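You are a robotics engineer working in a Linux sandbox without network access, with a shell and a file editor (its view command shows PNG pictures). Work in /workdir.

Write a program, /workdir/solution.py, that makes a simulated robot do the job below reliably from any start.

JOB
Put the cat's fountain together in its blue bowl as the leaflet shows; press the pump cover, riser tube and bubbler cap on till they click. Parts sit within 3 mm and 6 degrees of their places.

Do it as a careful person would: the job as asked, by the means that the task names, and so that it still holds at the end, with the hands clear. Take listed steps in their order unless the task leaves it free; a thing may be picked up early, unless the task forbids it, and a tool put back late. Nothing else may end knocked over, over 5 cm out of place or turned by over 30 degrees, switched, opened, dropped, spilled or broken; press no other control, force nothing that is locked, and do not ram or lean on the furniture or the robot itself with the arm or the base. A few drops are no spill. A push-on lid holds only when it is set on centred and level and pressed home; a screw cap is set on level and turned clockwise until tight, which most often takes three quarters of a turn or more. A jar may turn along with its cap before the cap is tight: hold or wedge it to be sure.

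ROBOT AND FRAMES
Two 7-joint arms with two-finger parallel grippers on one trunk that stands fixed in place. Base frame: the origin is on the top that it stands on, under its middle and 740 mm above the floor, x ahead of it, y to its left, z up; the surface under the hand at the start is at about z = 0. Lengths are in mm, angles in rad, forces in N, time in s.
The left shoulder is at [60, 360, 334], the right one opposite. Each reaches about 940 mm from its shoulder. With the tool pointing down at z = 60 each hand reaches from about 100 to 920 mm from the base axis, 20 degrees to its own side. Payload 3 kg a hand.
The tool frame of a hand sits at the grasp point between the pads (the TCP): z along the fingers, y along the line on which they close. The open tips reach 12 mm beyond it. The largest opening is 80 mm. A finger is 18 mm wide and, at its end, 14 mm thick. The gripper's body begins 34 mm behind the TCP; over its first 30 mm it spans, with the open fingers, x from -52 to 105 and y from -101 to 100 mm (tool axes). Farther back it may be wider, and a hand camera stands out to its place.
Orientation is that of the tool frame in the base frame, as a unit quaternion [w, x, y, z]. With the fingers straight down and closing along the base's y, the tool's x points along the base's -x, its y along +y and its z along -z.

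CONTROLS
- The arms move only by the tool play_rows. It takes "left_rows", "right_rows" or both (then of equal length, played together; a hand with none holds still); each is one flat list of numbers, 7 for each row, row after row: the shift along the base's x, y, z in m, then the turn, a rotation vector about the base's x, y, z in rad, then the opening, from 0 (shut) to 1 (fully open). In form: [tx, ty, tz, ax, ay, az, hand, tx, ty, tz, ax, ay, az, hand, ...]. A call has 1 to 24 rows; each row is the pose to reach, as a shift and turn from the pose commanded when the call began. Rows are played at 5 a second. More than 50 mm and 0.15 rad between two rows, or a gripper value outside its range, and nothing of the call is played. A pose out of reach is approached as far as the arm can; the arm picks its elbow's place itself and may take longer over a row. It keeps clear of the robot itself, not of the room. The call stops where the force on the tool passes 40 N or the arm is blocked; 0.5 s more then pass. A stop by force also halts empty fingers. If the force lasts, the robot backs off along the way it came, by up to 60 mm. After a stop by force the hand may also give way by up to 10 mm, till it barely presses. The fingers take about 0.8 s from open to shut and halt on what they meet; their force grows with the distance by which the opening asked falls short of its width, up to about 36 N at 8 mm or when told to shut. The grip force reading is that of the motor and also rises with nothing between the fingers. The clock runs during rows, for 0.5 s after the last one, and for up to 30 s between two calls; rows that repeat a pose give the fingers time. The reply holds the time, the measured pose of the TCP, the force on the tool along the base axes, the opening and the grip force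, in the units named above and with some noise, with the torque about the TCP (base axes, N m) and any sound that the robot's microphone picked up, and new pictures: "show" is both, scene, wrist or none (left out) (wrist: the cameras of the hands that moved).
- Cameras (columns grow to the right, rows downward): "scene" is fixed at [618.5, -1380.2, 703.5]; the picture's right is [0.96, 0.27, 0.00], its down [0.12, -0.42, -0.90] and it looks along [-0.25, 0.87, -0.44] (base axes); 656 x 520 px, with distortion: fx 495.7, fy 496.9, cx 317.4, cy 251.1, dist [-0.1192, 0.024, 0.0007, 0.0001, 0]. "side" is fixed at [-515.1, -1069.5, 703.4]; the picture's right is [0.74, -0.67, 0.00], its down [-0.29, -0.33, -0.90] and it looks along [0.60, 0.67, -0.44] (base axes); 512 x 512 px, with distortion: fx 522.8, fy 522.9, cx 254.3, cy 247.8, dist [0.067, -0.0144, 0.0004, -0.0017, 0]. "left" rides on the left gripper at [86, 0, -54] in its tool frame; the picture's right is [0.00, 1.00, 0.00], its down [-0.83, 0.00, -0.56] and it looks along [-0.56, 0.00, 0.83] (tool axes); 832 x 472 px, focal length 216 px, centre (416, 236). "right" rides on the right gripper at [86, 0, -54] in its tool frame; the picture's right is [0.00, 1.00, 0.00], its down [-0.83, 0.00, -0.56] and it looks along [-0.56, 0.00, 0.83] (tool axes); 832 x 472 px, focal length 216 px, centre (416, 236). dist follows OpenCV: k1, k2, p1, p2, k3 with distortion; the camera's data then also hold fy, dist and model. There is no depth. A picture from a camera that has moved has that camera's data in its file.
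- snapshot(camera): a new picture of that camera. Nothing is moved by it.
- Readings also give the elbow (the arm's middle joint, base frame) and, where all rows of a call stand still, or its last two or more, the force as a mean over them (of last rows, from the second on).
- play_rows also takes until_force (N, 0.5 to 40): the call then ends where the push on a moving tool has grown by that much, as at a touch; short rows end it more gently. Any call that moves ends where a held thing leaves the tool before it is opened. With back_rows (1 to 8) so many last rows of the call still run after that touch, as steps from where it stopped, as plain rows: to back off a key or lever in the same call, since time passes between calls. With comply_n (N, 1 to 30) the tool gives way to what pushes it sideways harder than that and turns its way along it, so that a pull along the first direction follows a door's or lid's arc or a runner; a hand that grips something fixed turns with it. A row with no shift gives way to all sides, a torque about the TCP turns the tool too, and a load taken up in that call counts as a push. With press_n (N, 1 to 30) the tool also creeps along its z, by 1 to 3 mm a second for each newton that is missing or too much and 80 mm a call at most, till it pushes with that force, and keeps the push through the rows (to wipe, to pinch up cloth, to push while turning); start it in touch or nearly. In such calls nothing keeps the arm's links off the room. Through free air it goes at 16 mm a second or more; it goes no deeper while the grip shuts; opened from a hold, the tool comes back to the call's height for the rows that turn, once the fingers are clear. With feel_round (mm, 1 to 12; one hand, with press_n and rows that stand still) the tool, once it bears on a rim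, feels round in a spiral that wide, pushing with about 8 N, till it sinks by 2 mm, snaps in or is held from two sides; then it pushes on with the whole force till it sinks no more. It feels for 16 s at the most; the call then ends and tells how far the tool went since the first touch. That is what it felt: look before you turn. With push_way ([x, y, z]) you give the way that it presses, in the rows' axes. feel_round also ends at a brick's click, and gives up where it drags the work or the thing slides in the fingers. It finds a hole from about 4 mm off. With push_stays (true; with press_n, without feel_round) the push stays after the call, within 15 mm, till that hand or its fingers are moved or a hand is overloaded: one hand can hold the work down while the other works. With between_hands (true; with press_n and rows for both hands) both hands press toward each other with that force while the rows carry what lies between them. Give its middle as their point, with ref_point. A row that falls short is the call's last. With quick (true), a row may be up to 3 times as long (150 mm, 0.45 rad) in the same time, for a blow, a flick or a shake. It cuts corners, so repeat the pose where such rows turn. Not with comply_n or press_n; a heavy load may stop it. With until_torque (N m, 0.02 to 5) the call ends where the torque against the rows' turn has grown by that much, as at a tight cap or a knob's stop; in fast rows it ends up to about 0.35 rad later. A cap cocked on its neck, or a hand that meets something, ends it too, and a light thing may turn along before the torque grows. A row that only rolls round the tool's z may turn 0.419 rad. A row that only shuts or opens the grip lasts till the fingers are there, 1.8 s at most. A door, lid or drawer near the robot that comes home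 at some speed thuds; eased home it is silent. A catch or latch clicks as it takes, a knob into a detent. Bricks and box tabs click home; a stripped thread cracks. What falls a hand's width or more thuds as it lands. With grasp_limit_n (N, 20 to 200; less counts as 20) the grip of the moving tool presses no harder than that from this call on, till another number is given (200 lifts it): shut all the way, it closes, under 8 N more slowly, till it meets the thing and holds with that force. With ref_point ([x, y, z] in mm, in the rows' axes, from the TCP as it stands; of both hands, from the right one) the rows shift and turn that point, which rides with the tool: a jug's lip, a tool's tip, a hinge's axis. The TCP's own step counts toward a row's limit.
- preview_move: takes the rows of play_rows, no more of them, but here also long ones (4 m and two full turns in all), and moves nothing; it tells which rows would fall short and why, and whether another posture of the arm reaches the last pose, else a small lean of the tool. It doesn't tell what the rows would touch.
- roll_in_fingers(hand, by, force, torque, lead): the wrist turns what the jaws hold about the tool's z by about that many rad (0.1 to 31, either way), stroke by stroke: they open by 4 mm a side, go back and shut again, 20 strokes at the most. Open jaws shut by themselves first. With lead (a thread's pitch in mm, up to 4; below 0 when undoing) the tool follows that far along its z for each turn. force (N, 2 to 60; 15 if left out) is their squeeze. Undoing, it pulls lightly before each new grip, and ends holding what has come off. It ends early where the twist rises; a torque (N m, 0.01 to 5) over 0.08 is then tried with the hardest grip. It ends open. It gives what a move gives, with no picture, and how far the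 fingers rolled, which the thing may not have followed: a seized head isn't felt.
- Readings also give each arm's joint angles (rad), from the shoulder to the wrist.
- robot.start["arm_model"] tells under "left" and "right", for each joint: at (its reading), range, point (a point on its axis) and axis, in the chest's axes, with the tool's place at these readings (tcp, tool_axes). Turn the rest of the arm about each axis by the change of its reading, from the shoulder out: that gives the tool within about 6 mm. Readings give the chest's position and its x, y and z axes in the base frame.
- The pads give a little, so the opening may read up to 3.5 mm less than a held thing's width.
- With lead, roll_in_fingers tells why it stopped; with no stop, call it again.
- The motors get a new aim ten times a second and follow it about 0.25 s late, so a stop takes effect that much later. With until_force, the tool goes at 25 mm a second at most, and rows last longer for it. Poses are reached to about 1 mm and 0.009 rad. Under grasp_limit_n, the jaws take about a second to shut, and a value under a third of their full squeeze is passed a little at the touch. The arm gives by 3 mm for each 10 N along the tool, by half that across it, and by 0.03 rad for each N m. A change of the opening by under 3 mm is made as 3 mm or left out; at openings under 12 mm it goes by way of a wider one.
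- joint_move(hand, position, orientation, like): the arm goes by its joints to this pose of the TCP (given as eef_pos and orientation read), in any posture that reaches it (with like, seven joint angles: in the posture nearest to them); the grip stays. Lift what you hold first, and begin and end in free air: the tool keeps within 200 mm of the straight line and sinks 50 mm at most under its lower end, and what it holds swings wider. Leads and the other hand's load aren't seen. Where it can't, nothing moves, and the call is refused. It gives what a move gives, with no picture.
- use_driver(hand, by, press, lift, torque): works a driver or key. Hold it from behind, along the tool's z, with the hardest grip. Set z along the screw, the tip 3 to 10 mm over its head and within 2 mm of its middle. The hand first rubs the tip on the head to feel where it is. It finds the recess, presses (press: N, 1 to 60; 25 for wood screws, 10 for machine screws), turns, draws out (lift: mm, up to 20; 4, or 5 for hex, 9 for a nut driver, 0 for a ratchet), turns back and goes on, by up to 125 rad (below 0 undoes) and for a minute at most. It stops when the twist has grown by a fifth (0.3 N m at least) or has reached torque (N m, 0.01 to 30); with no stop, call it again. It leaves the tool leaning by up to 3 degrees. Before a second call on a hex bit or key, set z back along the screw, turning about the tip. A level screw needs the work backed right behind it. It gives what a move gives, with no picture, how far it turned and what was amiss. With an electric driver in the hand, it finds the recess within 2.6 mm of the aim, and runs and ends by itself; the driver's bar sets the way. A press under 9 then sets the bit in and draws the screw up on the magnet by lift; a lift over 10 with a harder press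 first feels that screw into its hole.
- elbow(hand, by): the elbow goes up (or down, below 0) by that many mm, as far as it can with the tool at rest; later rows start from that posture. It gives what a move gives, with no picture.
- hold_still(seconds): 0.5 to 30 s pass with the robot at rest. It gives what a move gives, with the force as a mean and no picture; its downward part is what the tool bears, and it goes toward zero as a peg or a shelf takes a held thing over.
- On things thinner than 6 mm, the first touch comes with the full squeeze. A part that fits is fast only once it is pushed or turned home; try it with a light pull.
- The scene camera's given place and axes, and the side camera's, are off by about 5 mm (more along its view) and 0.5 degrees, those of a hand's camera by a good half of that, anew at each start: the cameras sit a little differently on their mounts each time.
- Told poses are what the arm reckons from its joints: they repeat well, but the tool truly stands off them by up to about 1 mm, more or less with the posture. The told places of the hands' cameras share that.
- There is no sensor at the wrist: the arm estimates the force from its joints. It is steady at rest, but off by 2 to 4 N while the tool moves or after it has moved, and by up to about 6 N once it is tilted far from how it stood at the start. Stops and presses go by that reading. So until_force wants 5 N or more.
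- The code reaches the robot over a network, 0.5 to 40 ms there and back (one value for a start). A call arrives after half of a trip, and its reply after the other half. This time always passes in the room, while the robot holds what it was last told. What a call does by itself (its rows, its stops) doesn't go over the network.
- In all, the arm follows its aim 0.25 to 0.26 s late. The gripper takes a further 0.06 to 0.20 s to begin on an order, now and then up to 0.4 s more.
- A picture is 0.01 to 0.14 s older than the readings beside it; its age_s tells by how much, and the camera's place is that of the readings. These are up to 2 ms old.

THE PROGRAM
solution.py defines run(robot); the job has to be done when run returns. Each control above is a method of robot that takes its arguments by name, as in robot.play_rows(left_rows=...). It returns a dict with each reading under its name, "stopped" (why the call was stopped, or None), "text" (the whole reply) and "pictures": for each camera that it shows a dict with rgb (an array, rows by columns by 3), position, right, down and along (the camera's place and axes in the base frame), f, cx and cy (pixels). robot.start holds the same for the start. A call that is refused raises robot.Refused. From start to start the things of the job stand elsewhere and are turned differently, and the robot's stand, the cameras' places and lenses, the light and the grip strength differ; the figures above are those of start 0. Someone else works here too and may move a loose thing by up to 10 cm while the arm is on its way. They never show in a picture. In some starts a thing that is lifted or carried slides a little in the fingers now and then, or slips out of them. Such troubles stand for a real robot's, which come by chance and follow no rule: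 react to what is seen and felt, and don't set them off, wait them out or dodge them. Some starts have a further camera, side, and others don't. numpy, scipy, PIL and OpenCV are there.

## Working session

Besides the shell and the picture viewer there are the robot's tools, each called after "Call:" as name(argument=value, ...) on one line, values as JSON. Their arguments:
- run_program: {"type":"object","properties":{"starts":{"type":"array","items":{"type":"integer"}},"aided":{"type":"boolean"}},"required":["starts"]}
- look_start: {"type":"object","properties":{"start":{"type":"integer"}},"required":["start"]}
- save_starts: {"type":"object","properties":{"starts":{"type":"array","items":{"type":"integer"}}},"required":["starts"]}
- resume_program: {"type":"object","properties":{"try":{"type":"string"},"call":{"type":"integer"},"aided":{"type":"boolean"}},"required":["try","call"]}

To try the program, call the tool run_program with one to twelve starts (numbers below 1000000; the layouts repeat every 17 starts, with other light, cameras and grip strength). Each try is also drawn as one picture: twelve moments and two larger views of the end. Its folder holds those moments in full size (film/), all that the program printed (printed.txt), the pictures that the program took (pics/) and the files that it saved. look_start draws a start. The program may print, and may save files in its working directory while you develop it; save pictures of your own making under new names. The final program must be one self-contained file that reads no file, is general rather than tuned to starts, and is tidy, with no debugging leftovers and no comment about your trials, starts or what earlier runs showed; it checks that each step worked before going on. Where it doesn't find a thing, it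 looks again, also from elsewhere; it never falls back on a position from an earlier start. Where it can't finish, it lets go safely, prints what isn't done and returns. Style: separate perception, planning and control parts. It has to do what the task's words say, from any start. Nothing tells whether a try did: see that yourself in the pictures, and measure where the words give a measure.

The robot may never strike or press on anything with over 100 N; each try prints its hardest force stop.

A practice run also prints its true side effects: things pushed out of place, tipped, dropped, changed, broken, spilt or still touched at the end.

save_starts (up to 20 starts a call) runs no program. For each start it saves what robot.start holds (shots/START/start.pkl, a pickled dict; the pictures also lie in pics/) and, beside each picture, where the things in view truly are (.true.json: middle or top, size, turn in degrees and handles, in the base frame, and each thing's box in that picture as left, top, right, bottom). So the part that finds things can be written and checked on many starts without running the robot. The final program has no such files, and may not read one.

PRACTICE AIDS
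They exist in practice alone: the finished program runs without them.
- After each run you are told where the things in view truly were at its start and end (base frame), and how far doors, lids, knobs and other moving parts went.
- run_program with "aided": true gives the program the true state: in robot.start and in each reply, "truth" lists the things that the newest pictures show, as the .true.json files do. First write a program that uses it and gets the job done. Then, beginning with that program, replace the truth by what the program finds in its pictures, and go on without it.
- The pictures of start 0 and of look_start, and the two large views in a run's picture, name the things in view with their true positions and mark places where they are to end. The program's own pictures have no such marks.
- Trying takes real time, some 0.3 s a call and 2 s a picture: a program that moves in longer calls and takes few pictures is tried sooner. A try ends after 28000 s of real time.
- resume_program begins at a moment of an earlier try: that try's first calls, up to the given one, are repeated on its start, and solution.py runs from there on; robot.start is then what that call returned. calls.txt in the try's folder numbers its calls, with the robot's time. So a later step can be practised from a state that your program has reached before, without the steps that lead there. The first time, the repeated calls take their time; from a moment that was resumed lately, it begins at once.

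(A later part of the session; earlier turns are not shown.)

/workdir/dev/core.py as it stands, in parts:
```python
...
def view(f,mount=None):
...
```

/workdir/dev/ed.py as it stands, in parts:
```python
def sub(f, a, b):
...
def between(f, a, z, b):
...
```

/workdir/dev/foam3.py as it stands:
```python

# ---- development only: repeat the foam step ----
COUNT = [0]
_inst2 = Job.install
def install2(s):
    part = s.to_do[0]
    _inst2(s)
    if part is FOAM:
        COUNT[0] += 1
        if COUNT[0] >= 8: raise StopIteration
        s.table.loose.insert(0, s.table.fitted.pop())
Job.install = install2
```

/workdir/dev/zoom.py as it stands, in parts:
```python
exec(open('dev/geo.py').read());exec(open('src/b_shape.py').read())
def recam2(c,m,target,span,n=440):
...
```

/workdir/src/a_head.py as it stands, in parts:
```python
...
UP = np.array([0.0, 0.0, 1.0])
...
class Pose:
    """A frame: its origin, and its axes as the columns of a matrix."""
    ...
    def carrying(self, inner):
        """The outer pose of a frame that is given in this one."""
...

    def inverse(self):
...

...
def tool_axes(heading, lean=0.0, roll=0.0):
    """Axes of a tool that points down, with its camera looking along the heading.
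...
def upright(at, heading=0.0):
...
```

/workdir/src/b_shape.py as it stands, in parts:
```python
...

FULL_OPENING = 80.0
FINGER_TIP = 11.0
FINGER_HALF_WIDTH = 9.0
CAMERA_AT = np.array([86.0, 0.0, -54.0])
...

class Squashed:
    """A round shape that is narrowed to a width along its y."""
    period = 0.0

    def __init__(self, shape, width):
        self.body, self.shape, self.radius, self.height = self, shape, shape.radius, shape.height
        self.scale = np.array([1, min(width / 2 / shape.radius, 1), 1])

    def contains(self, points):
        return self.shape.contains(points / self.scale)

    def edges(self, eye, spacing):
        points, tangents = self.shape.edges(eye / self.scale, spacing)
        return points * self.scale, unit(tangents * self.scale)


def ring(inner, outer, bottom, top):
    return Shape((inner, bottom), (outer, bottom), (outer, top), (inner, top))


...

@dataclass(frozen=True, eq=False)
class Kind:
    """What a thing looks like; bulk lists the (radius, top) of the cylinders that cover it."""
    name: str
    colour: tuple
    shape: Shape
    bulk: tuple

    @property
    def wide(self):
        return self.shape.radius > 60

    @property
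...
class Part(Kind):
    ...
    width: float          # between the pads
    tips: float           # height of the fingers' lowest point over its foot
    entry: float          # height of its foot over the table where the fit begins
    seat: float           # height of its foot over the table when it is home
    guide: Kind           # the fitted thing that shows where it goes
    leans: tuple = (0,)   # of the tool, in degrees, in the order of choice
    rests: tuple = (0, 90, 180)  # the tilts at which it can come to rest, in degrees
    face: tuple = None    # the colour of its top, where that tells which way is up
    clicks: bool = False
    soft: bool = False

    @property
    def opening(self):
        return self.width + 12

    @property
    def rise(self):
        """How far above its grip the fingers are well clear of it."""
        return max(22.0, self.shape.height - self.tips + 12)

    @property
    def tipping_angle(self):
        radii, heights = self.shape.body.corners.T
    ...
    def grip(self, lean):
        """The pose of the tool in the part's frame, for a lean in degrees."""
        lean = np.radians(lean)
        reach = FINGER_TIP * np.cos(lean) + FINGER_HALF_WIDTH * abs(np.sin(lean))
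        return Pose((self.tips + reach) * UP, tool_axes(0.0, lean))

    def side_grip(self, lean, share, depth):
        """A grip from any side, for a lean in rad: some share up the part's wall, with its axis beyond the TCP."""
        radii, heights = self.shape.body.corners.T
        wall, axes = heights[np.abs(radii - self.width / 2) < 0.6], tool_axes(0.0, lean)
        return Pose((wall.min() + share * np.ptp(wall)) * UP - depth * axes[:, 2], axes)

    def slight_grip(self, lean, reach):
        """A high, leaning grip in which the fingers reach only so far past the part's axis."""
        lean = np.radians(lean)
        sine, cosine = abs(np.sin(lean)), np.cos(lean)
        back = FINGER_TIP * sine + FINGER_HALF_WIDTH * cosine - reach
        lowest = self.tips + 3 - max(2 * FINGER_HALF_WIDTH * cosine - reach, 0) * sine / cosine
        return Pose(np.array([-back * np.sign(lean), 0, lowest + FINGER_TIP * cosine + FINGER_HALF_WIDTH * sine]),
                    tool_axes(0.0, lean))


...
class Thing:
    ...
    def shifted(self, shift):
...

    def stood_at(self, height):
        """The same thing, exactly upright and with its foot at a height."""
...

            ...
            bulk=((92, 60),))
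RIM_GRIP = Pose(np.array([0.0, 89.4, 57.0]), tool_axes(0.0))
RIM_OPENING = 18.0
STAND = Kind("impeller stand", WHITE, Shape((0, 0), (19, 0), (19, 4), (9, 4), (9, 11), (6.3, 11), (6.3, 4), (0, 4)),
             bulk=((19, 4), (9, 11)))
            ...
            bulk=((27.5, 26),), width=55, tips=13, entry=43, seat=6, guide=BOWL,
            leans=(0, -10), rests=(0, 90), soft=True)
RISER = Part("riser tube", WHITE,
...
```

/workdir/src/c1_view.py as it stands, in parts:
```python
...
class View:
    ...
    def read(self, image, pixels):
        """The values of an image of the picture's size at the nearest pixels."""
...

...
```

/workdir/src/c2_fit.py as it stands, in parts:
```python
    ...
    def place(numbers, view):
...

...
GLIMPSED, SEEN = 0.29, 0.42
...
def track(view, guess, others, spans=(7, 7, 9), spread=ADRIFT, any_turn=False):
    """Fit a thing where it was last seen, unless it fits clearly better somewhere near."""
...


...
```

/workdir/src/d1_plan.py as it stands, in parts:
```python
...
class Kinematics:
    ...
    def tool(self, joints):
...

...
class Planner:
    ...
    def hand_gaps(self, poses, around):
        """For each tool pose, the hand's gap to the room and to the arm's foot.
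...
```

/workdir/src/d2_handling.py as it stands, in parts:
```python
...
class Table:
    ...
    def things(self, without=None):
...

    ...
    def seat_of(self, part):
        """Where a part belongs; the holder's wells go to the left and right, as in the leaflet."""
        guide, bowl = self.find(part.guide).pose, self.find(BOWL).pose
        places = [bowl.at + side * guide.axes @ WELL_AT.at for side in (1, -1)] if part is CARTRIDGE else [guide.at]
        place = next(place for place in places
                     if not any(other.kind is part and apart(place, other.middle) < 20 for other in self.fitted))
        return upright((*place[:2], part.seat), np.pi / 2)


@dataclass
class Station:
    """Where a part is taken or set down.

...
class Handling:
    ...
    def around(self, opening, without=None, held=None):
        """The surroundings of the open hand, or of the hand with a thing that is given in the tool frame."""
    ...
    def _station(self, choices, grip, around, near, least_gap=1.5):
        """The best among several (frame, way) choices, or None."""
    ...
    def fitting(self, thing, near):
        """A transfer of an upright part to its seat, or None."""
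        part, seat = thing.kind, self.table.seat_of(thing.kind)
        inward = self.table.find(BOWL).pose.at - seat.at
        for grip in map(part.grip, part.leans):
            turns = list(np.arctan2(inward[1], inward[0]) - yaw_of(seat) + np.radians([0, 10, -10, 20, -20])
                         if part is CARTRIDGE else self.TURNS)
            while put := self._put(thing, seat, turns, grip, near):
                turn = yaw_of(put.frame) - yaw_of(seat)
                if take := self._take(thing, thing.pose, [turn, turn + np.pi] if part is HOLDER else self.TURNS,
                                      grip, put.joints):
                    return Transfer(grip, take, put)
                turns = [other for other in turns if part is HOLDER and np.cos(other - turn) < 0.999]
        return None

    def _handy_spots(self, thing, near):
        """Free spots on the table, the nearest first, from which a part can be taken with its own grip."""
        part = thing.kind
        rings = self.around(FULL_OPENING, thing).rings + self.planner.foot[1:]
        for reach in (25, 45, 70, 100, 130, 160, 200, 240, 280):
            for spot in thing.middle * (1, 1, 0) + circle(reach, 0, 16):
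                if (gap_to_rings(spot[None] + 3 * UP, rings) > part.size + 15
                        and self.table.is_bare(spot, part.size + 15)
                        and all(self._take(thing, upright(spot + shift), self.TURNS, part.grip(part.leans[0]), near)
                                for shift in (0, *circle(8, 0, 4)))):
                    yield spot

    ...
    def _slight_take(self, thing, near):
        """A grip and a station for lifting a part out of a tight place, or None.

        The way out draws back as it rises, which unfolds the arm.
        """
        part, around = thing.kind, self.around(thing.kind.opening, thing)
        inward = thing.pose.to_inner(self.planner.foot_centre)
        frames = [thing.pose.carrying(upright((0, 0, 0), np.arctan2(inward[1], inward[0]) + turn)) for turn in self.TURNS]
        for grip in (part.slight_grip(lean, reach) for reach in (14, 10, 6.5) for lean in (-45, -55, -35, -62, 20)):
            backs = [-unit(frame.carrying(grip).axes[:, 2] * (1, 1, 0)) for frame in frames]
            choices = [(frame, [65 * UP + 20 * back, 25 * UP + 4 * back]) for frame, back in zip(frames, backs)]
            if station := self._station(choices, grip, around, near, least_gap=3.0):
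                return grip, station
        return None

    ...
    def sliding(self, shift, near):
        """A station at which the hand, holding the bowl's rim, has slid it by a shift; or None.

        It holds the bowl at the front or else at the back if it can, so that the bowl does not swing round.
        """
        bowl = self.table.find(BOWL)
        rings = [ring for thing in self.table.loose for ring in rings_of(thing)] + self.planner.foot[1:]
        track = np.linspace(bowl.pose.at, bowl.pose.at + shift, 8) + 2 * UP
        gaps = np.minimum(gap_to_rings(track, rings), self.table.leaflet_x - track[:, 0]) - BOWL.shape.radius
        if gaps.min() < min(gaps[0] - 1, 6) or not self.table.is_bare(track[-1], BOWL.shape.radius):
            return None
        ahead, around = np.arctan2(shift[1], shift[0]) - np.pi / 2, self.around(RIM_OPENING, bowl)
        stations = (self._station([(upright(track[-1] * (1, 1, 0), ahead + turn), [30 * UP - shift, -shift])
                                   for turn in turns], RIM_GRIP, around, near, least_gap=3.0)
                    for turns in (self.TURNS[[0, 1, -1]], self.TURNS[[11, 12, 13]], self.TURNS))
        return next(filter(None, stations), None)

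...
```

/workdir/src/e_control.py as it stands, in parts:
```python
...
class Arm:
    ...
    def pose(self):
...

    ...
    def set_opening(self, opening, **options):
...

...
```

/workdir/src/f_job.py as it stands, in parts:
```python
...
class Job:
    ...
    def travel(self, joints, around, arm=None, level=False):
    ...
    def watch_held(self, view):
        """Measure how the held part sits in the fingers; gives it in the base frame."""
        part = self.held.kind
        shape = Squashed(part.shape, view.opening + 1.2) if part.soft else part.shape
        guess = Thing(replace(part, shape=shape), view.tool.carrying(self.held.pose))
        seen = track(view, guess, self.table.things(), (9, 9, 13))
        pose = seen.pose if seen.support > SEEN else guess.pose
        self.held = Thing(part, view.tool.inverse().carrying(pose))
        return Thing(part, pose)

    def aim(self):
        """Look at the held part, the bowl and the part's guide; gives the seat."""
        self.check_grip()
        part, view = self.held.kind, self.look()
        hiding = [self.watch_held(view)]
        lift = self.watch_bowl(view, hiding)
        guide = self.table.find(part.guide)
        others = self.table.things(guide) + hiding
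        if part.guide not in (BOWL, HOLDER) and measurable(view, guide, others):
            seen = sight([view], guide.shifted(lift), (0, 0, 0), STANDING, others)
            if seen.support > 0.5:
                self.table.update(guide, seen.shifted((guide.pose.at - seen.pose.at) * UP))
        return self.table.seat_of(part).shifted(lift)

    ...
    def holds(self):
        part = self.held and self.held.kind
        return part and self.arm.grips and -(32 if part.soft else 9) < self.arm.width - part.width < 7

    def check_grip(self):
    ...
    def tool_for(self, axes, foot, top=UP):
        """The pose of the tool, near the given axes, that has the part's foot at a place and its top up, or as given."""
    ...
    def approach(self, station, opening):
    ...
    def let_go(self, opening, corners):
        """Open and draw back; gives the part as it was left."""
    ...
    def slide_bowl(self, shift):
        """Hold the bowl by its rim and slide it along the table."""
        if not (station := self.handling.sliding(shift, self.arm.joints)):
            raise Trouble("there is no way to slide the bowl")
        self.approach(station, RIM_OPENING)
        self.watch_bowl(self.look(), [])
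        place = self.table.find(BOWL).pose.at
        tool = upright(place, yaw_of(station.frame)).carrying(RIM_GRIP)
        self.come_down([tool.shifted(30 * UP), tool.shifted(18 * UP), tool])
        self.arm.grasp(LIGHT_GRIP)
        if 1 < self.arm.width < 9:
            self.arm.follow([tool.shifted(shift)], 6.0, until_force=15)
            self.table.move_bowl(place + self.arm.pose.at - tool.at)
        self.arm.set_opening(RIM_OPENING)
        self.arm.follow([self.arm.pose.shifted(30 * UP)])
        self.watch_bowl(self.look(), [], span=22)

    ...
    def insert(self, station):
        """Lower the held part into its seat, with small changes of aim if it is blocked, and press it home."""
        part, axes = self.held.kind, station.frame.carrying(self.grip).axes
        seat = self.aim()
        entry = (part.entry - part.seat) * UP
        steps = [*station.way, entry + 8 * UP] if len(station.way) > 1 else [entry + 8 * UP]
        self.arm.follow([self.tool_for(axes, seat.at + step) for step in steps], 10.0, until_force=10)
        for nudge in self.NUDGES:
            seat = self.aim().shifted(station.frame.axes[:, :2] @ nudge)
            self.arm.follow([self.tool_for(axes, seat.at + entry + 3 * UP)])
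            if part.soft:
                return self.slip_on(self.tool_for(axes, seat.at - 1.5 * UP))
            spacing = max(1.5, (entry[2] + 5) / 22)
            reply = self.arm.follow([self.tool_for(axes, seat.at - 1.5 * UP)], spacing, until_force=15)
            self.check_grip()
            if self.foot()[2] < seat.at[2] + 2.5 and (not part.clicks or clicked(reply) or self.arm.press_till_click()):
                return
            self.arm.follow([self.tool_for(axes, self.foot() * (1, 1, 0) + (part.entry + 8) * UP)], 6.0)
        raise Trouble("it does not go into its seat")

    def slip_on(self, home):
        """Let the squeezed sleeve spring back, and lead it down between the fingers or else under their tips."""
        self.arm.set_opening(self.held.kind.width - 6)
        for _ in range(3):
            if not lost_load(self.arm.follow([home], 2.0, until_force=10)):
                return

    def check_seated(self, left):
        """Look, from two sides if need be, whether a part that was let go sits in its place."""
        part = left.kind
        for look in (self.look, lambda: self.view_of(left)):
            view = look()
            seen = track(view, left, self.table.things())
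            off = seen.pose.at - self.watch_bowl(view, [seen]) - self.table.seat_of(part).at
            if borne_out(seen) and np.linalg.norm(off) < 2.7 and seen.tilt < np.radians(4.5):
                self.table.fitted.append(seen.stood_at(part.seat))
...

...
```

```bash
cd /workdir && cat > dev/fl.sh <<'EOF'
#!/bin/bash
awk '/===== sleev/{p=1} p{print}' runs/$1/log.txt | grep -v -e snapshot -e joint_move -e '# route' -e '# aim' -e '# fitting' -e '# confirm' | sed -E "s/ q \[[^]]*\] F/ F/; s/play_rows r t [0-9.]+ //; s/  +/ /g; s/\[ /[/g; s/'//g; s/stopped in row ([0-9]+) \(right hand\)://; s/; the commanded.*//; s/# watch_held sleev//" | cut -c1-150
EOF
chmod +x dev/fl.sh; dev/fl.sh 031_start204 | head -75
```

```text
95 [294.6, -345.5, 82.6] F [-1.1, 0.0, -1.1] w 67.0 0.1 
100 [223.8, -562.8, 23.5] F [-1.4, 1.3, 1.0] w 67.0 0.1 {until_force: 10} 
101 [224.4, -562.7, 23.9] F [-0.4, 2.3, 1.3] w 43.6 8.3 {grasp_limit_n: 20} 
102 [224.0, -564.0, 48.7] F [0.0, 2.2, -0.2] w 34.8 16.4 
  in grip [1.29 -0.14 -0.93] [-0.55 0.01] s0.65 0.65
106 [294.7, -346.4, 75.7] F [-1.5, -0.4, 0.0] w 34.4 15.9 {until_force: 10} 
  in grip [1.42 -0.07 -0.86] [-0.59 -0.08] s0.69 0.69
108 [295.1, -346.2, 71.1] F [-1.4, 0.3, 0.6] w 34.4 16.2 
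109 [295.0, -346.1, 71.0] F [-1.4, 0.3, 0.5] w 49.6 0.1 
110 [293.6, -345.3, 42.7] F [0.8, 2.4, 6.0] w 50.0 2.1 {until_force: 10}  the force on the tool passed its limit at 63 N (the readin 
111 [293.5, -345.2, 43.8] F [1.3, 1.0, -0.3] w 62.6 0.0 
112 [293.9, -344.4, 103.7] F [-0.5, 0.7, -0.7] w 62.6 0.2 
 # check_seated sleev [293.9 -347.1 5.8] tilt0.0 s0.81; sleev [293.9 -347.1 5.8] tilt0.0 s0.81 T[295.0, -347.0] z6.0 t0
114 [293.7, -344.3, 103.4] F [-0.7, 0.6, -0.6] w 66.6 0.0 
117 [294.0, -346.8, 29.8] F [0.3, 0.0, 0.2] w 66.6 0.0 {until_force: 10} 
118 [294.1, -346.6, 30.0] F [0.6, -0.3, -0.4] w 53.6 17.7 {grasp_limit_n: 20} 
119 [294.4, -347.7, 92.7] F [-0.5, -0.9, -0.7] w 53.6 17.9 
  in grip [0.28 -0.26 -0.12] [-0.25 0.2 ] s0.68 0.68
122 [294.7, -345.5, 75.7] F [0.4, 1.3, 0.5] w 53.6 17.0 {until_force: 10} 
  in grip [0.43 -0.17 -0.16] [-0.33 0.1 ] s0.72 0.72
124 [294.0, -346.7, 69.4] F [-0.3, 0.2, 2.3] w 53.6 17.5 
125 [293.9, -346.7, 69.3] F [0.1, -0.6, 2.0] w 53.6 17.3 
126 [294.2, -346.9, 30.0] F [2.0, 0.9, 3.4] w 53.6 17.6 {until_force: 10}  the force on the tool changed by as much as was asked; the 
127 [294.1, -346.9, 29.9] F [1.6, 0.6, 1.1] w 62.8 0.1 
128 [294.9, -346.5, 93.5] F [-0.1, -0.5, 0.5] w 62.8 0.1 
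 # check_seated sleev [293.8 -347. 5.8] tilt0.1 s0.77; sleev [293.8 -347. 5.8] tilt0.1 s0.77 T[295.0, -347.0] z6.0 t0
130 [294.9, -346.4, 93.1] F [0.0, -0.3, 0.7] w 66.8 0.0 
133 [293.7, -347.1, 29.5] F [-1.5, -0.5, 2.3] w 66.8 0.0 {until_force: 10} 
134 [293.7, -346.9, 29.5] F [-1.3, -0.5, 2.6] w 53.6 18.3 {grasp_limit_n: 20} 
135 [294.3, -345.9, 93.2] F [-0.3, 1.2, -0.7] w 53.6 17.8 
  in grip [0.57 0.13 0.52] [-0.18 -0.07] s0.71 0.71
138 [294.3, -346.7, 74.5] F [1.3, 0.9, 1.0] w 53.6 17.4 {until_force: 10} 
  in grip [0.27 -0.05 0.16] [-0.26 -0.14] s0.73 0.73
140 [294.5, -347.0, 69.4] F [0.6, 1.8, 1.2] w 53.6 17.5 
141 [294.5, -346.9, 69.5] F [0.5, 1.7, 1.2] w 53.6 16.9 
142 [294.1, -346.6, 29.2] F [-1.0, 0.4, 1.6] w 53.6 17.8 {until_force: 10}  the force on the tool changed by as much as was asked; the 
143 [294.1, -346.6, 29.1] F [-1.1, 0.6, 0.4] w 63.6 0.1 
144 [293.4, -346.0, 92.4] F [-0.9, 0.0, -1.1] w 63.6 0.0 
 # check_seated sleev [293.9 -346.5 5.7] tilt0.1 s0.81; sleev [293.9 -346.5 5.7] tilt0.1 s0.81 T[295.0, -346.0] z6.0 t0
146 [293.6, -345.8, 92.1] F [-0.6, 0.4, -1.2] w 66.6 0.1 
149 [293.9, -346.0, 29.7] F [-2.3, 0.3, 1.1] w 66.6 0.0 {until_force: 10} 
150 [293.9, -345.9, 29.7] F [-3.3, 1.1, -0.4] w 53.6 17.4 {grasp_limit_n: 20} 
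151 [293.9, -345.7, 93.2] F [-2.0, 2.7, -0.9] w 53.6 17.5 
  in grip [0.34 -0.27 0.67] [-0.06 0.04] s0.73 0.73
154 [293.4, -346.1, 74.6] F [-0.7, 1.7, 0.8] w 53.6 17.7 {until_force: 10} 
  in grip [0.4 -0.2 0.3] [-0.08 -0.03] s0.73 0.73
156 [294.5, -346.0, 69.8] F [-1.5, 1.6, 0.8] w 53.6 17.4 
157 [294.6, -345.9, 69.8] F [-1.5, 1.7, 0.8] w 53.6 16.9 
158 [294.7, -346.7, 29.6] F [-0.2, 1.1, 1.6] w 53.6 17.5 {until_force: 10}  the force on the tool changed by as much as was asked; the 
159 [294.7, -346.7, 29.6] F [-0.2, 1.1, 1.7] w 63.6 0.0 
160 [293.9, -346.4, 91.9] F [-1.1, 0.6, 0.1] w 63.6 0.1 
 # check_seated sleev [294.3 -346.9 5.8] tilt0.1 s0.81; sleev [294.3 -346.9 5.8] tilt0.1 s0.81 T[295.0, -347.0] z6.0 t0
162 [293.9, -346.3, 92.9] F [-0.9, 1.1, 0.0] w 67.6 0.0 
165 [294.3, -346.7, 30.1] F [-1.1, 1.3, 1.8] w 67.6 0.1 {until_force: 10} 
166 [294.3, -346.7, 30.2] F [-1.0, 1.3, 2.0] w 53.6 17.6 {grasp_limit_n: 20} 
167 [294.3, -346.0, 92.9] F [-2.4, -0.1, 1.0] w 53.6 17.3 
  in grip [0.3 -0.15 -0.11] [0.11 -0. ] s0.71 0.71
170 [293.3, -346.3, 75.6] F [-1.2, -0.9, 2.2] w 53.6 17.5 {until_force: 10} 
  in grip [0.2 0.2 -0.32] [0.02 -0.13] s0.76 0.76
172 [294.3, -347.3, 70.2] F [-1.4, -0.3, 1.0] w 53.6 17.6 
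173 [294.3, -347.3, 70.4] F [-1.3, -0.3, 1.1] w 53.6 18.1 
174 [294.1, -346.2, 30.1] F [-0.2, 1.7, 3.0] w 53.4 17.5 {until_force: 10}  the force on the tool changed by as much as was asked; the 
175 [294.1, -346.2, 30.1] F [-0.1, 1.7, 3.0] w 63.4 0.2 
176 [294.2, -346.3, 93.1] F [-1.6, -0.9, 0.3] w 63.4 0.0 
 # check_seated sleev [293.9 -346.2 5.9] tilt0.1 s0.82; sleev [293.9 -346.2 5.9] tilt0.1 s0.82 T[295.0, -346.0] z6.0 t0
178 [294.2, -346.2, 92.8] F [-1.7, -0.8, 0.4] w 67.4 0.1 
181 [294.0, -346.5, 30.4] F [-1.3, 1.5, 0.5] w 67.4 0.0 {until_force: 10} 
182 [293.9, -346.5, 30.5] F [-1.3, 1.5, 0.4] w 53.4 17.8 {grasp_limit_n: 20} 
183 [294.5, -345.6, 92.7] F [1.6, -0.4, -0.3] w 53.4 17.7 
  in grip [-0.47 -0.15 -0.36] [0.11 0.04] s0.70 0.70
186 [293.7, -346.2, 75.9] F [-1.0, -0.1, 1.3] w 53.4 17.2 {until_force: 10} 
  in grip [-0.06 -0.08 -0.34] [0.07 -0. ] s0.71 0.71
188 [293.9, -346.3, 70.5] F [0.0, 0.0, 0.8] w 53.4 17.9 
189 [293.9, -346.3, 70.6] F [0.0, -0.1, 0.8] w 53.4 17.8 
190 [293.9, -347.1, 30.3] F [-0.5, 1.3, 2.9] w 53.4 17.0 {until_force: 10}  the force on the tool changed by as much as was asked; the 
```

```bash
cd /workdir && dev/fl.sh 031_start211 | head -16; echo; dev/fl.sh 031_start312 | head -48; grep -h "63 N" runs/031_start204/log.txt | cut -c150-500
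```

```text
119 [309.3, -350.2, 80.0] F [-1.9, -1.4, -1.2] w 67.2 0.0 
125 [217.5, -573.3, 24.0] F [-1.0, -0.8, -0.3] w 67.2 0.0 {until_force: 10} 
126 [217.6, -573.4, 24.4] F [-1.1, -1.2, 0.9] w 38.7 10.3 {grasp_limit_n: 20} 
127 [218.5, -572.8, 48.3] F [-1.3, 0.0, -0.2] w 34.2 14.5 
  in grip [-0.91 0.43 -0.36] [0.12 0.31] s0.72 0.73
131 [309.3, -350.2, 74.9] F [-2.3, -1.6, 0.6] w 34.2 14.7 {until_force: 10} 
  in grip [-0.96 0.23 -0.08] [0.08 0.37] s0.72 0.72
133 [309.1, -350.3, 70.3] F [-0.7, -1.3, 0.0] w 34.2 14.2 
134 [309.1, -350.3, 70.3] F [-0.8, -1.4, 0.0] w 49.2 0.1 
135 [307.5, -348.6, 39.0] F [-0.3, -0.4, 3.7] w 49.5 1.1 {until_force: 10}  the force on the tool passed its limit at 54 N (the readin 
136 [307.7, -348.9, 39.7] F [-0.2, -1.2, 3.5] w 62.7 0.9 
137 [307.4, -348.5, 100.6] F [-1.1, -1.8, 0.2] w 62.4 0.0 
 # check_seated sleev [308.9 -349.1 5.7] tilt0.1 s0.90; sleev [308.9 -349.1 5.8] tilt0.2 s0.90 T[309.0, -349.0] z6.0 t0
139 [307.4, -348.5, 100.7] F [-1.1, -1.7, 0.2] w 67.5 0.0 
142 [308.3, -349.3, 29.4] F [-0.8, -0.2, 0.5] w 67.5 0.1 {until_force: 10} 
143 [308.2, -349.5, 29.2] F [-0.9, -0.6, 0.8] w 52.8 16.2 {grasp_limit_n: 20} 

79 [312.1, -347.6, 75.6] F [0.0, 0.4, -1.0] w 67.5 0.1 
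85 [213.1, -579.0, 24.0] F [0.8, 1.3, 0.2] w 67.5 0.1 {until_force: 10} 
86 [213.1, -579.0, 24.2] F [0.8, 1.3, 0.4] w 41.1 9.9 {grasp_limit_n: 20} 
87 [213.9, -578.1, 49.1] F [1.3, 0.5, -1.6] w 35.5 14.9 
  in grip [0.03 -0.67 -1.18] [-0.39 -0.12] s0.65 0.65
91 [310.9, -348.3, 75.6] F [2.4, 2.4, 0.0] w 35.5 14.3 {until_force: 10} 
  in grip [0.06 -0.3 -1.48] [-0.51 -0.06] s0.66 0.66
93 [311.3, -348.1, 71.0] F [0.5, 1.4, -0.1] w 35.5 15.4 
94 [311.5, -348.1, 71.0] F [0.3, 0.7, 0.3] w 49.5 0.1 
95 [311.9, -348.7, 43.5] F [1.3, 1.3, 0.9] w 49.5 0.2 {until_force: 10}  the force on the tool changed by as much as was asked; the 
96 [311.1, -348.3, 43.7] F [-0.1, 0.3, 0.2] w 62.6 0.0 
97 [311.7, -348.0, 105.5] F [0.8, 0.0, -1.4] w 62.6 0.0 
 # check_seated sleev [309.4 -348.2 5.7] tilt0.0 s0.88; sleev [309.4 -348.3 5.7] tilt0.0 s0.88 T[309.0, -349.0] z6.0 t0
99 [311.5, -348.1, 106.3] F [0.6, 0.6, -1.3] w 67.5 0.0 
102 [309.8, -348.8, 29.5] F [0.8, 0.3, 0.1] w 67.5 0.1 {until_force: 10} 
103 [309.5, -348.8, 30.2] F [0.2, 0.9, -0.7] w 54.6 18.0 {grasp_limit_n: 20} 
104 [308.8, -348.1, 93.0] F [1.6, 1.2, -0.9] w 54.6 18.3 
  in grip [0.03 -0.55 -0.18] [-0.45 0.2 ] s0.70 0.70
107 [309.9, -348.8, 75.2] F [0.3, 1.3, 0.0] w 54.6 18.0 {until_force: 10} 
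  in grip [-0.34 -0.4 -0.23] [-0.42 0.24] s0.69 0.69
109 [311.6, -348.4, 70.0] F [0.4, -0.3, -0.6] w 54.6 18.5 
110 [311.6, -348.5, 70.1] F [0.1, 0.0, -0.7] w 54.6 18.3 
111 [310.5, -349.3, 30.2] F [1.3, -0.4, 7.3] w 54.6 17.8 {until_force: 10} 
112 [310.3, -349.2, 30.1] F [1.1, 0.8, -0.1] w 62.6 0.1 
113 [310.6, -349.2, 91.7] F [1.5, 1.1, -1.3] w 62.6 0.0 
 # check_seated sleev [309.9 -348.7 5.7] tilt0.1 s0.88; sleev [309.9 -348.8 5.7] tilt0.1 s0.88 T[310.0, -349.0] z6.0 t0
115 [310.5, -349.1, 91.3] F [1.7, 0.9, -0.8] w 67.5 0.1 
118 [310.6, -347.9, 29.9] F [0.7, 0.4, -0.3] w 67.5 0.0 {until_force: 10} 
119 [310.5, -347.9, 29.9] F [0.9, 0.4, -0.1] w 54.6 18.8 {grasp_limit_n: 20} 
120 [310.4, -348.4, 93.2] F [-0.2, 1.2, -2.0] w 39.8 11.2 
  in grip [2.07 -0.79 -3.87] [-0.7 -0.05] s0.33 0.68
123 [312.3, -347.2, 78.6] F [-1.0, 0.3, 0.1] w 35.5 14.5 {until_force: 10} 
  in grip [2.06 -0.42 -3.28] [-0.55 -0.13] s0.74 0.74
125 [311.8, -346.1, 73.0] F [0.0, 1.4, 0.6] w 35.5 15.0 
126 [311.8, -346.1, 73.0] F [0.6, 0.9, 0.3] w 49.5 0.0 
127 [310.9, -346.1, 47.1] F [-1.2, 0.9, 3.5] w 49.6 0.2 {until_force: 10}  the force on the tool changed by as much as was asked; the 
128 [310.2, -346.1, 46.8] F [-0.2, 1.5, 0.1] w 62.6 0.0 
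129 [312.0, -347.2, 109.3] F [0.6, 1.6, -1.7] w 62.6 0.0 
 # !!!!! TROUBLE it does not sit in its place | last: bowl [310.6 -348.3 0. ] tilt0.0 s0.60; bowl [310.6 -348.3 0. ] tilt0.0 s0.60
133 [303.0, -343.9, 128.1] F [0.4, 0.7, -2.9] w 62.6 0.2 {until_force: 15} 
134 [303.0, -343.9, 128.1] F [0.5, 0.7, -2.8] w 79.6 0.1 
 # inventory holde [374.8 -558.4 -0. ] tilt0.0 s0.81; cup [140.1 -64.8 -0. ] tilt0.0 s0.92; cap [206.2 -776.3 -0. ] tilt0.0 s0.85; tube [401.6 -710.4 
 # examine [312. -317. 5.] -> sleev [310.6 -348.1 29.1] tilt41.8 s0.82 [303. -344. 39.] | T[303.0, -344.0] z9.0 t42 sleeve 31s
 # examine [303. -344. 11.] -> sleev [310.2 -348.2 28.4] tilt41.6 s0.87 [303. -344. 38.] | T[303.0, -344.0] z9.0 t42 sleeve 25s
 # staging lean -42 h -31 75 roll 42 put [253. -224. 0.] q [-1.14 0.18 1.35 2.7 2.71 -0.44 -1.99] [-1.69 -0.16 2.53 2.79 -0.29 0.9 -0.23]
162 [320.9, -410.5, 109.3] F [1.8, 0.8, -1.2] w 66.6 0.0 
167 [300.5, -341.5, 43.0] F [0.8, 0.3, -0.3] w 66.6 0.1 {until_force: 10} 
168 [300.7, -342.3, 42.8] F [0.9, 0.2, 0.0] w 54.6 18.0 {grasp_limit_n: 20} 
in row 20 (right hand): the force on the tool passed its limit at 63 N (the readin 
```

```bash
cd /workdir; grep -n "opening\|\.width" src/d2_handling.py src/f_job.py | cut -c1-170
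```

```text
src/d2_handling.py:81:    def around(self, opening, without=None, held=None):
src/d2_handling.py:83:        hand = hand_points(opening)
src/d2_handling.py:142:        return self._station(choices, grip, self.around(part.opening, thing), near)
src/d2_handling.py:152:        return self._station(choices, grip, self.around(part.width + 8, thing), near)
src/d2_handling.py:157:        room, foot = self.planner.hand_gaps(poses, self.around(thing.kind.opening, thing))
src/d2_handling.py:189:        around = self.around(thing.kind.opening, thing)
src/d2_handling.py:199:        part, around = thing.kind, self.around(thing.kind.opening, thing)
src/d2_handling.py:224:        part, lying, around = thing.kind, Thing(thing.kind, pose), self.around(thing.kind.opening, thing)
src/d2_handling.py:242:        part, around = thing.kind, self.around(thing.kind.opening, thing)
src/f_job.py:75:        around = replace(self.handling.around(self.held.kind.width, held=self.held), travel_gap=NARROW_GAP)
src/f_job.py:96:        return View(self.arm.snapshot(), self.arm.pose, self.arm.width, self.mount)
src/f_job.py:197:        shape = Squashed(part.shape, view.opening + 1.2) if part.soft else part.shape
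src/f_job.py:222:        return part and self.arm.grips and -(32 if part.soft else 9) < self.arm.width - part.width < 7
src/f_job.py:236:    def approach(self, station, opening):
src/f_job.py:237:        self.arm.set_opening(opening)
src/f_job.py:238:        self.travel(station.joints, self.handling.around(opening))
src/f_job.py:256:            self.let_go(part.opening, corners[::-1])
src/f_job.py:262:    def let_go(self, opening, corners):
src/f_job.py:266:        self.arm.set_opening(opening)
src/f_job.py:279:        left = self.let_go(part.opening, [tool.shifted(station.way[0])])
src/f_job.py:296:        if 1 < self.arm.width < 9:
src/f_job.py:299:        self.arm.set_opening(RIM_OPENING)
src/f_job.py:324:            self.approach(transfer.take, thing.kind.opening)
src/f_job.py:343:            self.approach(transfer.take, part.opening)
src/f_job.py:374:        self.arm.set_opening(self.held.kind.width - 6)
src/f_job.py:398:        left = self.let_go(part.width + 8, [self.arm.pose.shifted(station.way[-1])])
src/f_job.py:410:        self.arm.set_opening(FULL_OPENING)
```

```bash
cd /workdir && python3 - <<'EOF'
exec(open('dev/ed.py').read())
# shapes
between('src/b_shape.py', 'class Squashed:', 'def ring(', '')
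sub('src/b_shape.py', '''@dataclass(frozen=True, eq=False)
class Part(Kind):''', '''@dataclass(frozen=True, eq=False)
class Grip(Pose):
    """The pose of the tool in a part's frame, and the width of what is between the pads."""
    width: float = 0.0

    @property
    def opening(self):
        return self.width + PLAY


@dataclass(frozen=True, eq=False)
class Part(Kind):''')
sub('src/b_shape.py', 'FULL_OPENING = 80.0\n', 'FULL_OPENING = 80.0\nPLAY = 12.0  # by which the fingers are opened wider than what they are to take\n')
sub('src/b_shape.py', '''    clicks: bool = False
    soft: bool = False

    @property
    def opening(self):
        return self.width + 12
''', '''    drop: float = 0.0     # how far it slides down by itself when it is let go
    clicks: bool = False
    soft: bool = False

    @property
    def opening(self):
        return self.width + PLAY
''')
sub('src/b_shape.py', '''        """The pose of the tool in the part's frame, for a lean in degrees."""
        lean = np.radians(lean)
        reach = FINGER_TIP * np.cos(lean) + FINGER_HALF_WIDTH * abs(np.sin(lean))
        return Pose((self.tips + reach) * UP, tool_axes(0.0, lean))
''', '''        """A grip from above and across the part, for a lean in degrees."""
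        lean = np.radians(lean)
        reach = FINGER_TIP * np.cos(lean) + FINGER_HALF_WIDTH * abs(np.sin(lean))
        return Grip((self.tips + reach) * UP, tool_axes(0.0, lean), self.width)

    def fitting_grips(self):
        """The grips with which it can be fitted, the best first.  A soft ring stays round only if held by its wall."""
        if not self.soft:
            return [self.grip(lean) for lean in self.leans]
        wall = np.ptp(self.shape.corners[:, 0])
        return [Grip(np.array([0, side * (self.width - wall) / 2, self.shape.height - 8 + FINGER_TIP]),
                     tool_axes(0.0), wall) for side in (1, -1)]
''')
sub('src/b_shape.py', "return Pose((wall.min() + share * np.ptp(wall)) * UP - depth * axes[:, 2], axes)", "return Grip((wall.min() + share * np.ptp(wall)) * UP - depth * axes[:, 2], axes, self.width)")
sub('src/b_shape.py', '''        return Pose(np.array([-back * np.sign(lean), 0, lowest + FINGER_TIP * cosine + FINGER_HALF_WIDTH * sine]),
                    tool_axes(0.0, lean))''', '''        return Grip(np.array([-back * np.sign(lean), 0, lowest + FINGER_TIP * cosine + FINGER_HALF_WIDTH * sine]),
                    tool_axes(0.0, lean), self.width)''')
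sub('src/b_shape.py', "leans=(0, -10), rests=(0, 90), soft=True)", "rests=(0, 90), drop=33, soft=True)")
sub('src/b_shape.py', '''RIM_GRIP = Pose(np.array([0.0, 89.4, 57.0]), tool_axes(0.0))
RIM_OPENING = 18.0
''', '''RIM_GRIP = Grip(np.array([0.0, 89.4, 57.0]), tool_axes(0.0), width=5.5)
''')
# handling
f='src/d2_handling.py'
sub(f, '''        return self._station(choices, grip, self.around(part.opening, thing), near)''', '''        return self._station(choices, grip, self.around(grip.opening, thing), near)''')
sub(f, "self.around(part.width + 8, thing)", "self.around(grip.width + 8, thing)")
sub(f, "self.planner.hand_gaps(poses, self.around(thing.kind.opening, thing))", "self.planner.hand_gaps(poses, self.around(grip.opening, thing))")
sub(f, '''        part, seat = thing.kind, self.table.seat_of(thing.kind)
''', '''        part, seat = thing.kind, self.table.release_of(thing.kind)
''')
sub(f, "for grip in map(part.grip, part.leans):", "for grip in part.fitting_grips():")
sub(f, "part.grip(part.leans[0]), near)", "part.fitting_grips()[0], near)")
sub(f, "        around = self.around(thing.kind.opening, thing)\n        stations", "        around = self.around(grip.opening, thing)\n        stations")
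sub(f, '''        for grip in (part.slight_grip(lean, reach) for reach in (14, 10, 6.5) for lean in (-45, -55, -35, -62, 20)):
''', '''        slight = [part.slight_grip(lean, reach) for reach in (14, 10, 6.5) for lean in (-45, -55, -35, -62, 20)]
        for grip in (part.grip(0), *slight):
''')
sub(f, "self.around(RIM_OPENING, bowl)", "self.around(RIM_GRIP.opening, bowl)")
sub(f, '''        return upright((*place[:2], part.seat), np.pi / 2)
''', '''        return upright((*place[:2], part.seat), np.pi / 2)

    def release_of(self, part):
        """Where a part is let go."""
        return self.seat_of(part).shifted(part.drop * UP)
''')
# job
f='src/f_job.py'
sub(f, "self.handling.around(self.held.kind.width, held=self.held)", "self.handling.around(self.grip.width, held=self.held)")
between(f, '''        part = self.held.kind
        shape = Squashed''', '''    def aim(self):''', '''        guess = replace(self.held, pose=view.tool.carrying(self.held.pose))
        seen = track(view, guess, self.table.things(), (9, 9, 13))
        seen = seen if seen.support > SEEN else guess
        self.held = replace(seen, pose=view.tool.inverse().carrying(seen.pose))
        return seen

''')
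sub(f, '''gives the seat."""
        self.check_grip()''', '''gives the pose in which to let it go."""
        self.check_grip()''')
sub(f, "return self.table.seat_of(part).shifted(lift)", "return self.table.release_of(part).shifted(lift)")
sub(f, '''        part = self.held and self.held.kind
        return part and self.arm.grips and -(32 if part.soft else 9) < self.arm.width - part.width < 7
''', '''        return self.held and self.arm.grips and -(32 if self.held.kind.soft else 9) < self.arm.width - self.grip.width < 7
''')
sub(f, '''    def approach(self, station, opening):
        self.arm.set_opening(opening)
        self.travel(station.joints, self.handling.around(opening))''', '''    def approach(self, station, grip):
        self.arm.set_opening(grip.opening)
        self.travel(station.joints, self.handling.around(grip.opening))''')
sub(f, "self.let_go(part.opening, corners[::-1])", "self.let_go(grip.opening, corners[::-1])")
sub(f, "self.let_go(part.opening, [tool.shifted(station.way[0])])", "self.let_go(self.grip.opening, [tool.shifted(station.way[0])])")
sub(f, "self.approach(station, RIM_OPENING)", "self.approach(station, RIM_GRIP)")
sub(f, "self.arm.set_opening(RIM_OPENING)", "self.arm.set_opening(RIM_GRIP.opening)")
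sub(f, "self.approach(transfer.take, thing.kind.opening)", "self.approach(transfer.take, transfer.grip)")
sub(f, "self.approach(transfer.take, part.opening)", "self.approach(transfer.take, transfer.grip)")
sub(f, "entry = (part.entry - part.seat) * UP", "entry = (part.entry - part.seat - part.drop) * UP")
sub(f, '''            if part.soft:
                return self.slip_on(self.tool_for(axes, seat.at - 1.5 * UP))
''', '')
between(f, "    def slip_on(self, home):", "    def check_seated(self, left):", "")
sub(f, '''        left = self.let_go(part.width + 8, [self.arm.pose.shifted(station.way[-1])])
        self.check_seated(left.stood_at(part.seat) if part.soft else left)
''', '''        left = self.let_go(self.grip.width + 8, [self.arm.pose.shifted(station.way[-1])])
        self.check_seated(left.stood_at(part.seat) if part.drop else left)
''')
EOF
sed -i 's/if COUNT\[0\] >= 8/if COUNT[0] >= 5/' dev/foam3.py; python3 build.py dev/rec.py dev/main.py dev/foam3.py; cat dev/p1.py | head -40; timeout 550 python3 dev/p1.py 6 8 11 2>&1 | grep -i -e sleeve -e foam -e error -e Trace | head
```

```text
exec(open('dev/core.py').read())
from tools_truth import *
PN={p.name:p for p in STEPS}
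def world(s):
    st=start(s);K=Kinematics(st['arm_model']['right'],st['chest position']);KL=Kinematics(st['arm_model']['left'],st['chest position'])
    T=[t for t in truth(s) if 'size' in t];U=[]
    for t in T:
        if not any(u['name']==t['name'] and np.linalg.norm(np.subtract(u['centre'],t['centre']))<9 for u in U): U.append(t)
    at=lambda t:np.r_[t['centre'][:2],t['foot_top_z'][0]];g=lambda n:[t for t in U if t['name']==n][0]
    tb=Table(505,[Thing(BOWL,upright(at(g('fountain bowl'))))],[Thing(STAND,upright(at(g('impeller'))*[1,1,0]))]+[Thing(PN[t['name']],upright(at(t),np.radians(-65))) for t in U if t['name'] in PN])
    P=Planner(K);return tb,P,Handling(P,tb,arm_balls(KL,np.array([0,0,0,2,0,1,0.]))),K
def lean_of(g): return np.degrees(np.arctan2(g.axes[0,2],-g.axes[2,2]))
if __name__=='__main__':
  for s in map(int,sys.argv[1:]):
    tb,P,H,K=world(s);near=np.array([0,0,0,2.8,2.7,-.3,0]);out=[];t0=time.time()
    for p in STEPS:
        th=[t for t in tb.loose if t.kind is p]
        if not th: out.append(p.name+' ABSENT');tb.fitted.append(Thing(p,tb.seat_of(p)));continue
        th=th[0];sh=None;tr=H.fitting(th,near);n=p.name.split()[-1][:4]
        if not tr:
            t1=time.time();d=H.staging(th,near);sh=None;home=tb.fitted[0].pose.at
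            if not d and (sh:=H.making_room(th,near)) is not None: tb.move_bowl(home+sh);d=H.staging(th,near)
            if not d: out.append(n+' R%d NO-DRAW'%apart(th.pose.at,np.array([65.5,-353.8,0])))
            else:
                tool=d.take.frame.carrying(d.grip);vp=H.viewpoint(th,near)
                out.append(n+' stage %s l%d back%.0f gaps%s d%d %.0fs %s'%('' if sh is None else sh[:2].round(),round(lean_of(d.grip)),abs(d.grip.at[0]),np.round(np.ravel(P.hand_gaps([tool],H.around(p.opening,th))),1),apart(d.put.frame.at,th.pose.at),time.time()-t1,'NOVIEW' if vp is None else ''));tb.loose.remove(th);th=Thing(p,d.put.frame);tb.loose.append(th)
                tr=H.fitting(th,near)
                if not tr: out.append('NOFIT')
        if tr:
            near=tr.put.joints
            if round(lean_of(tr.grip))!=p.leans[0]: out.append(n+' l%d'%round(lean_of(tr.grip)))
        seat=tb.seat_of(p);tb.loose.remove(th);tb.fitted.append(Thing(p,seat))
        if sh is not None: out.append('back' if H.sliding(-sh,near) else 'NOBACK');tb.move_bowl(home)
    print(s,round(time.time()-t0),out,flush=True)
```

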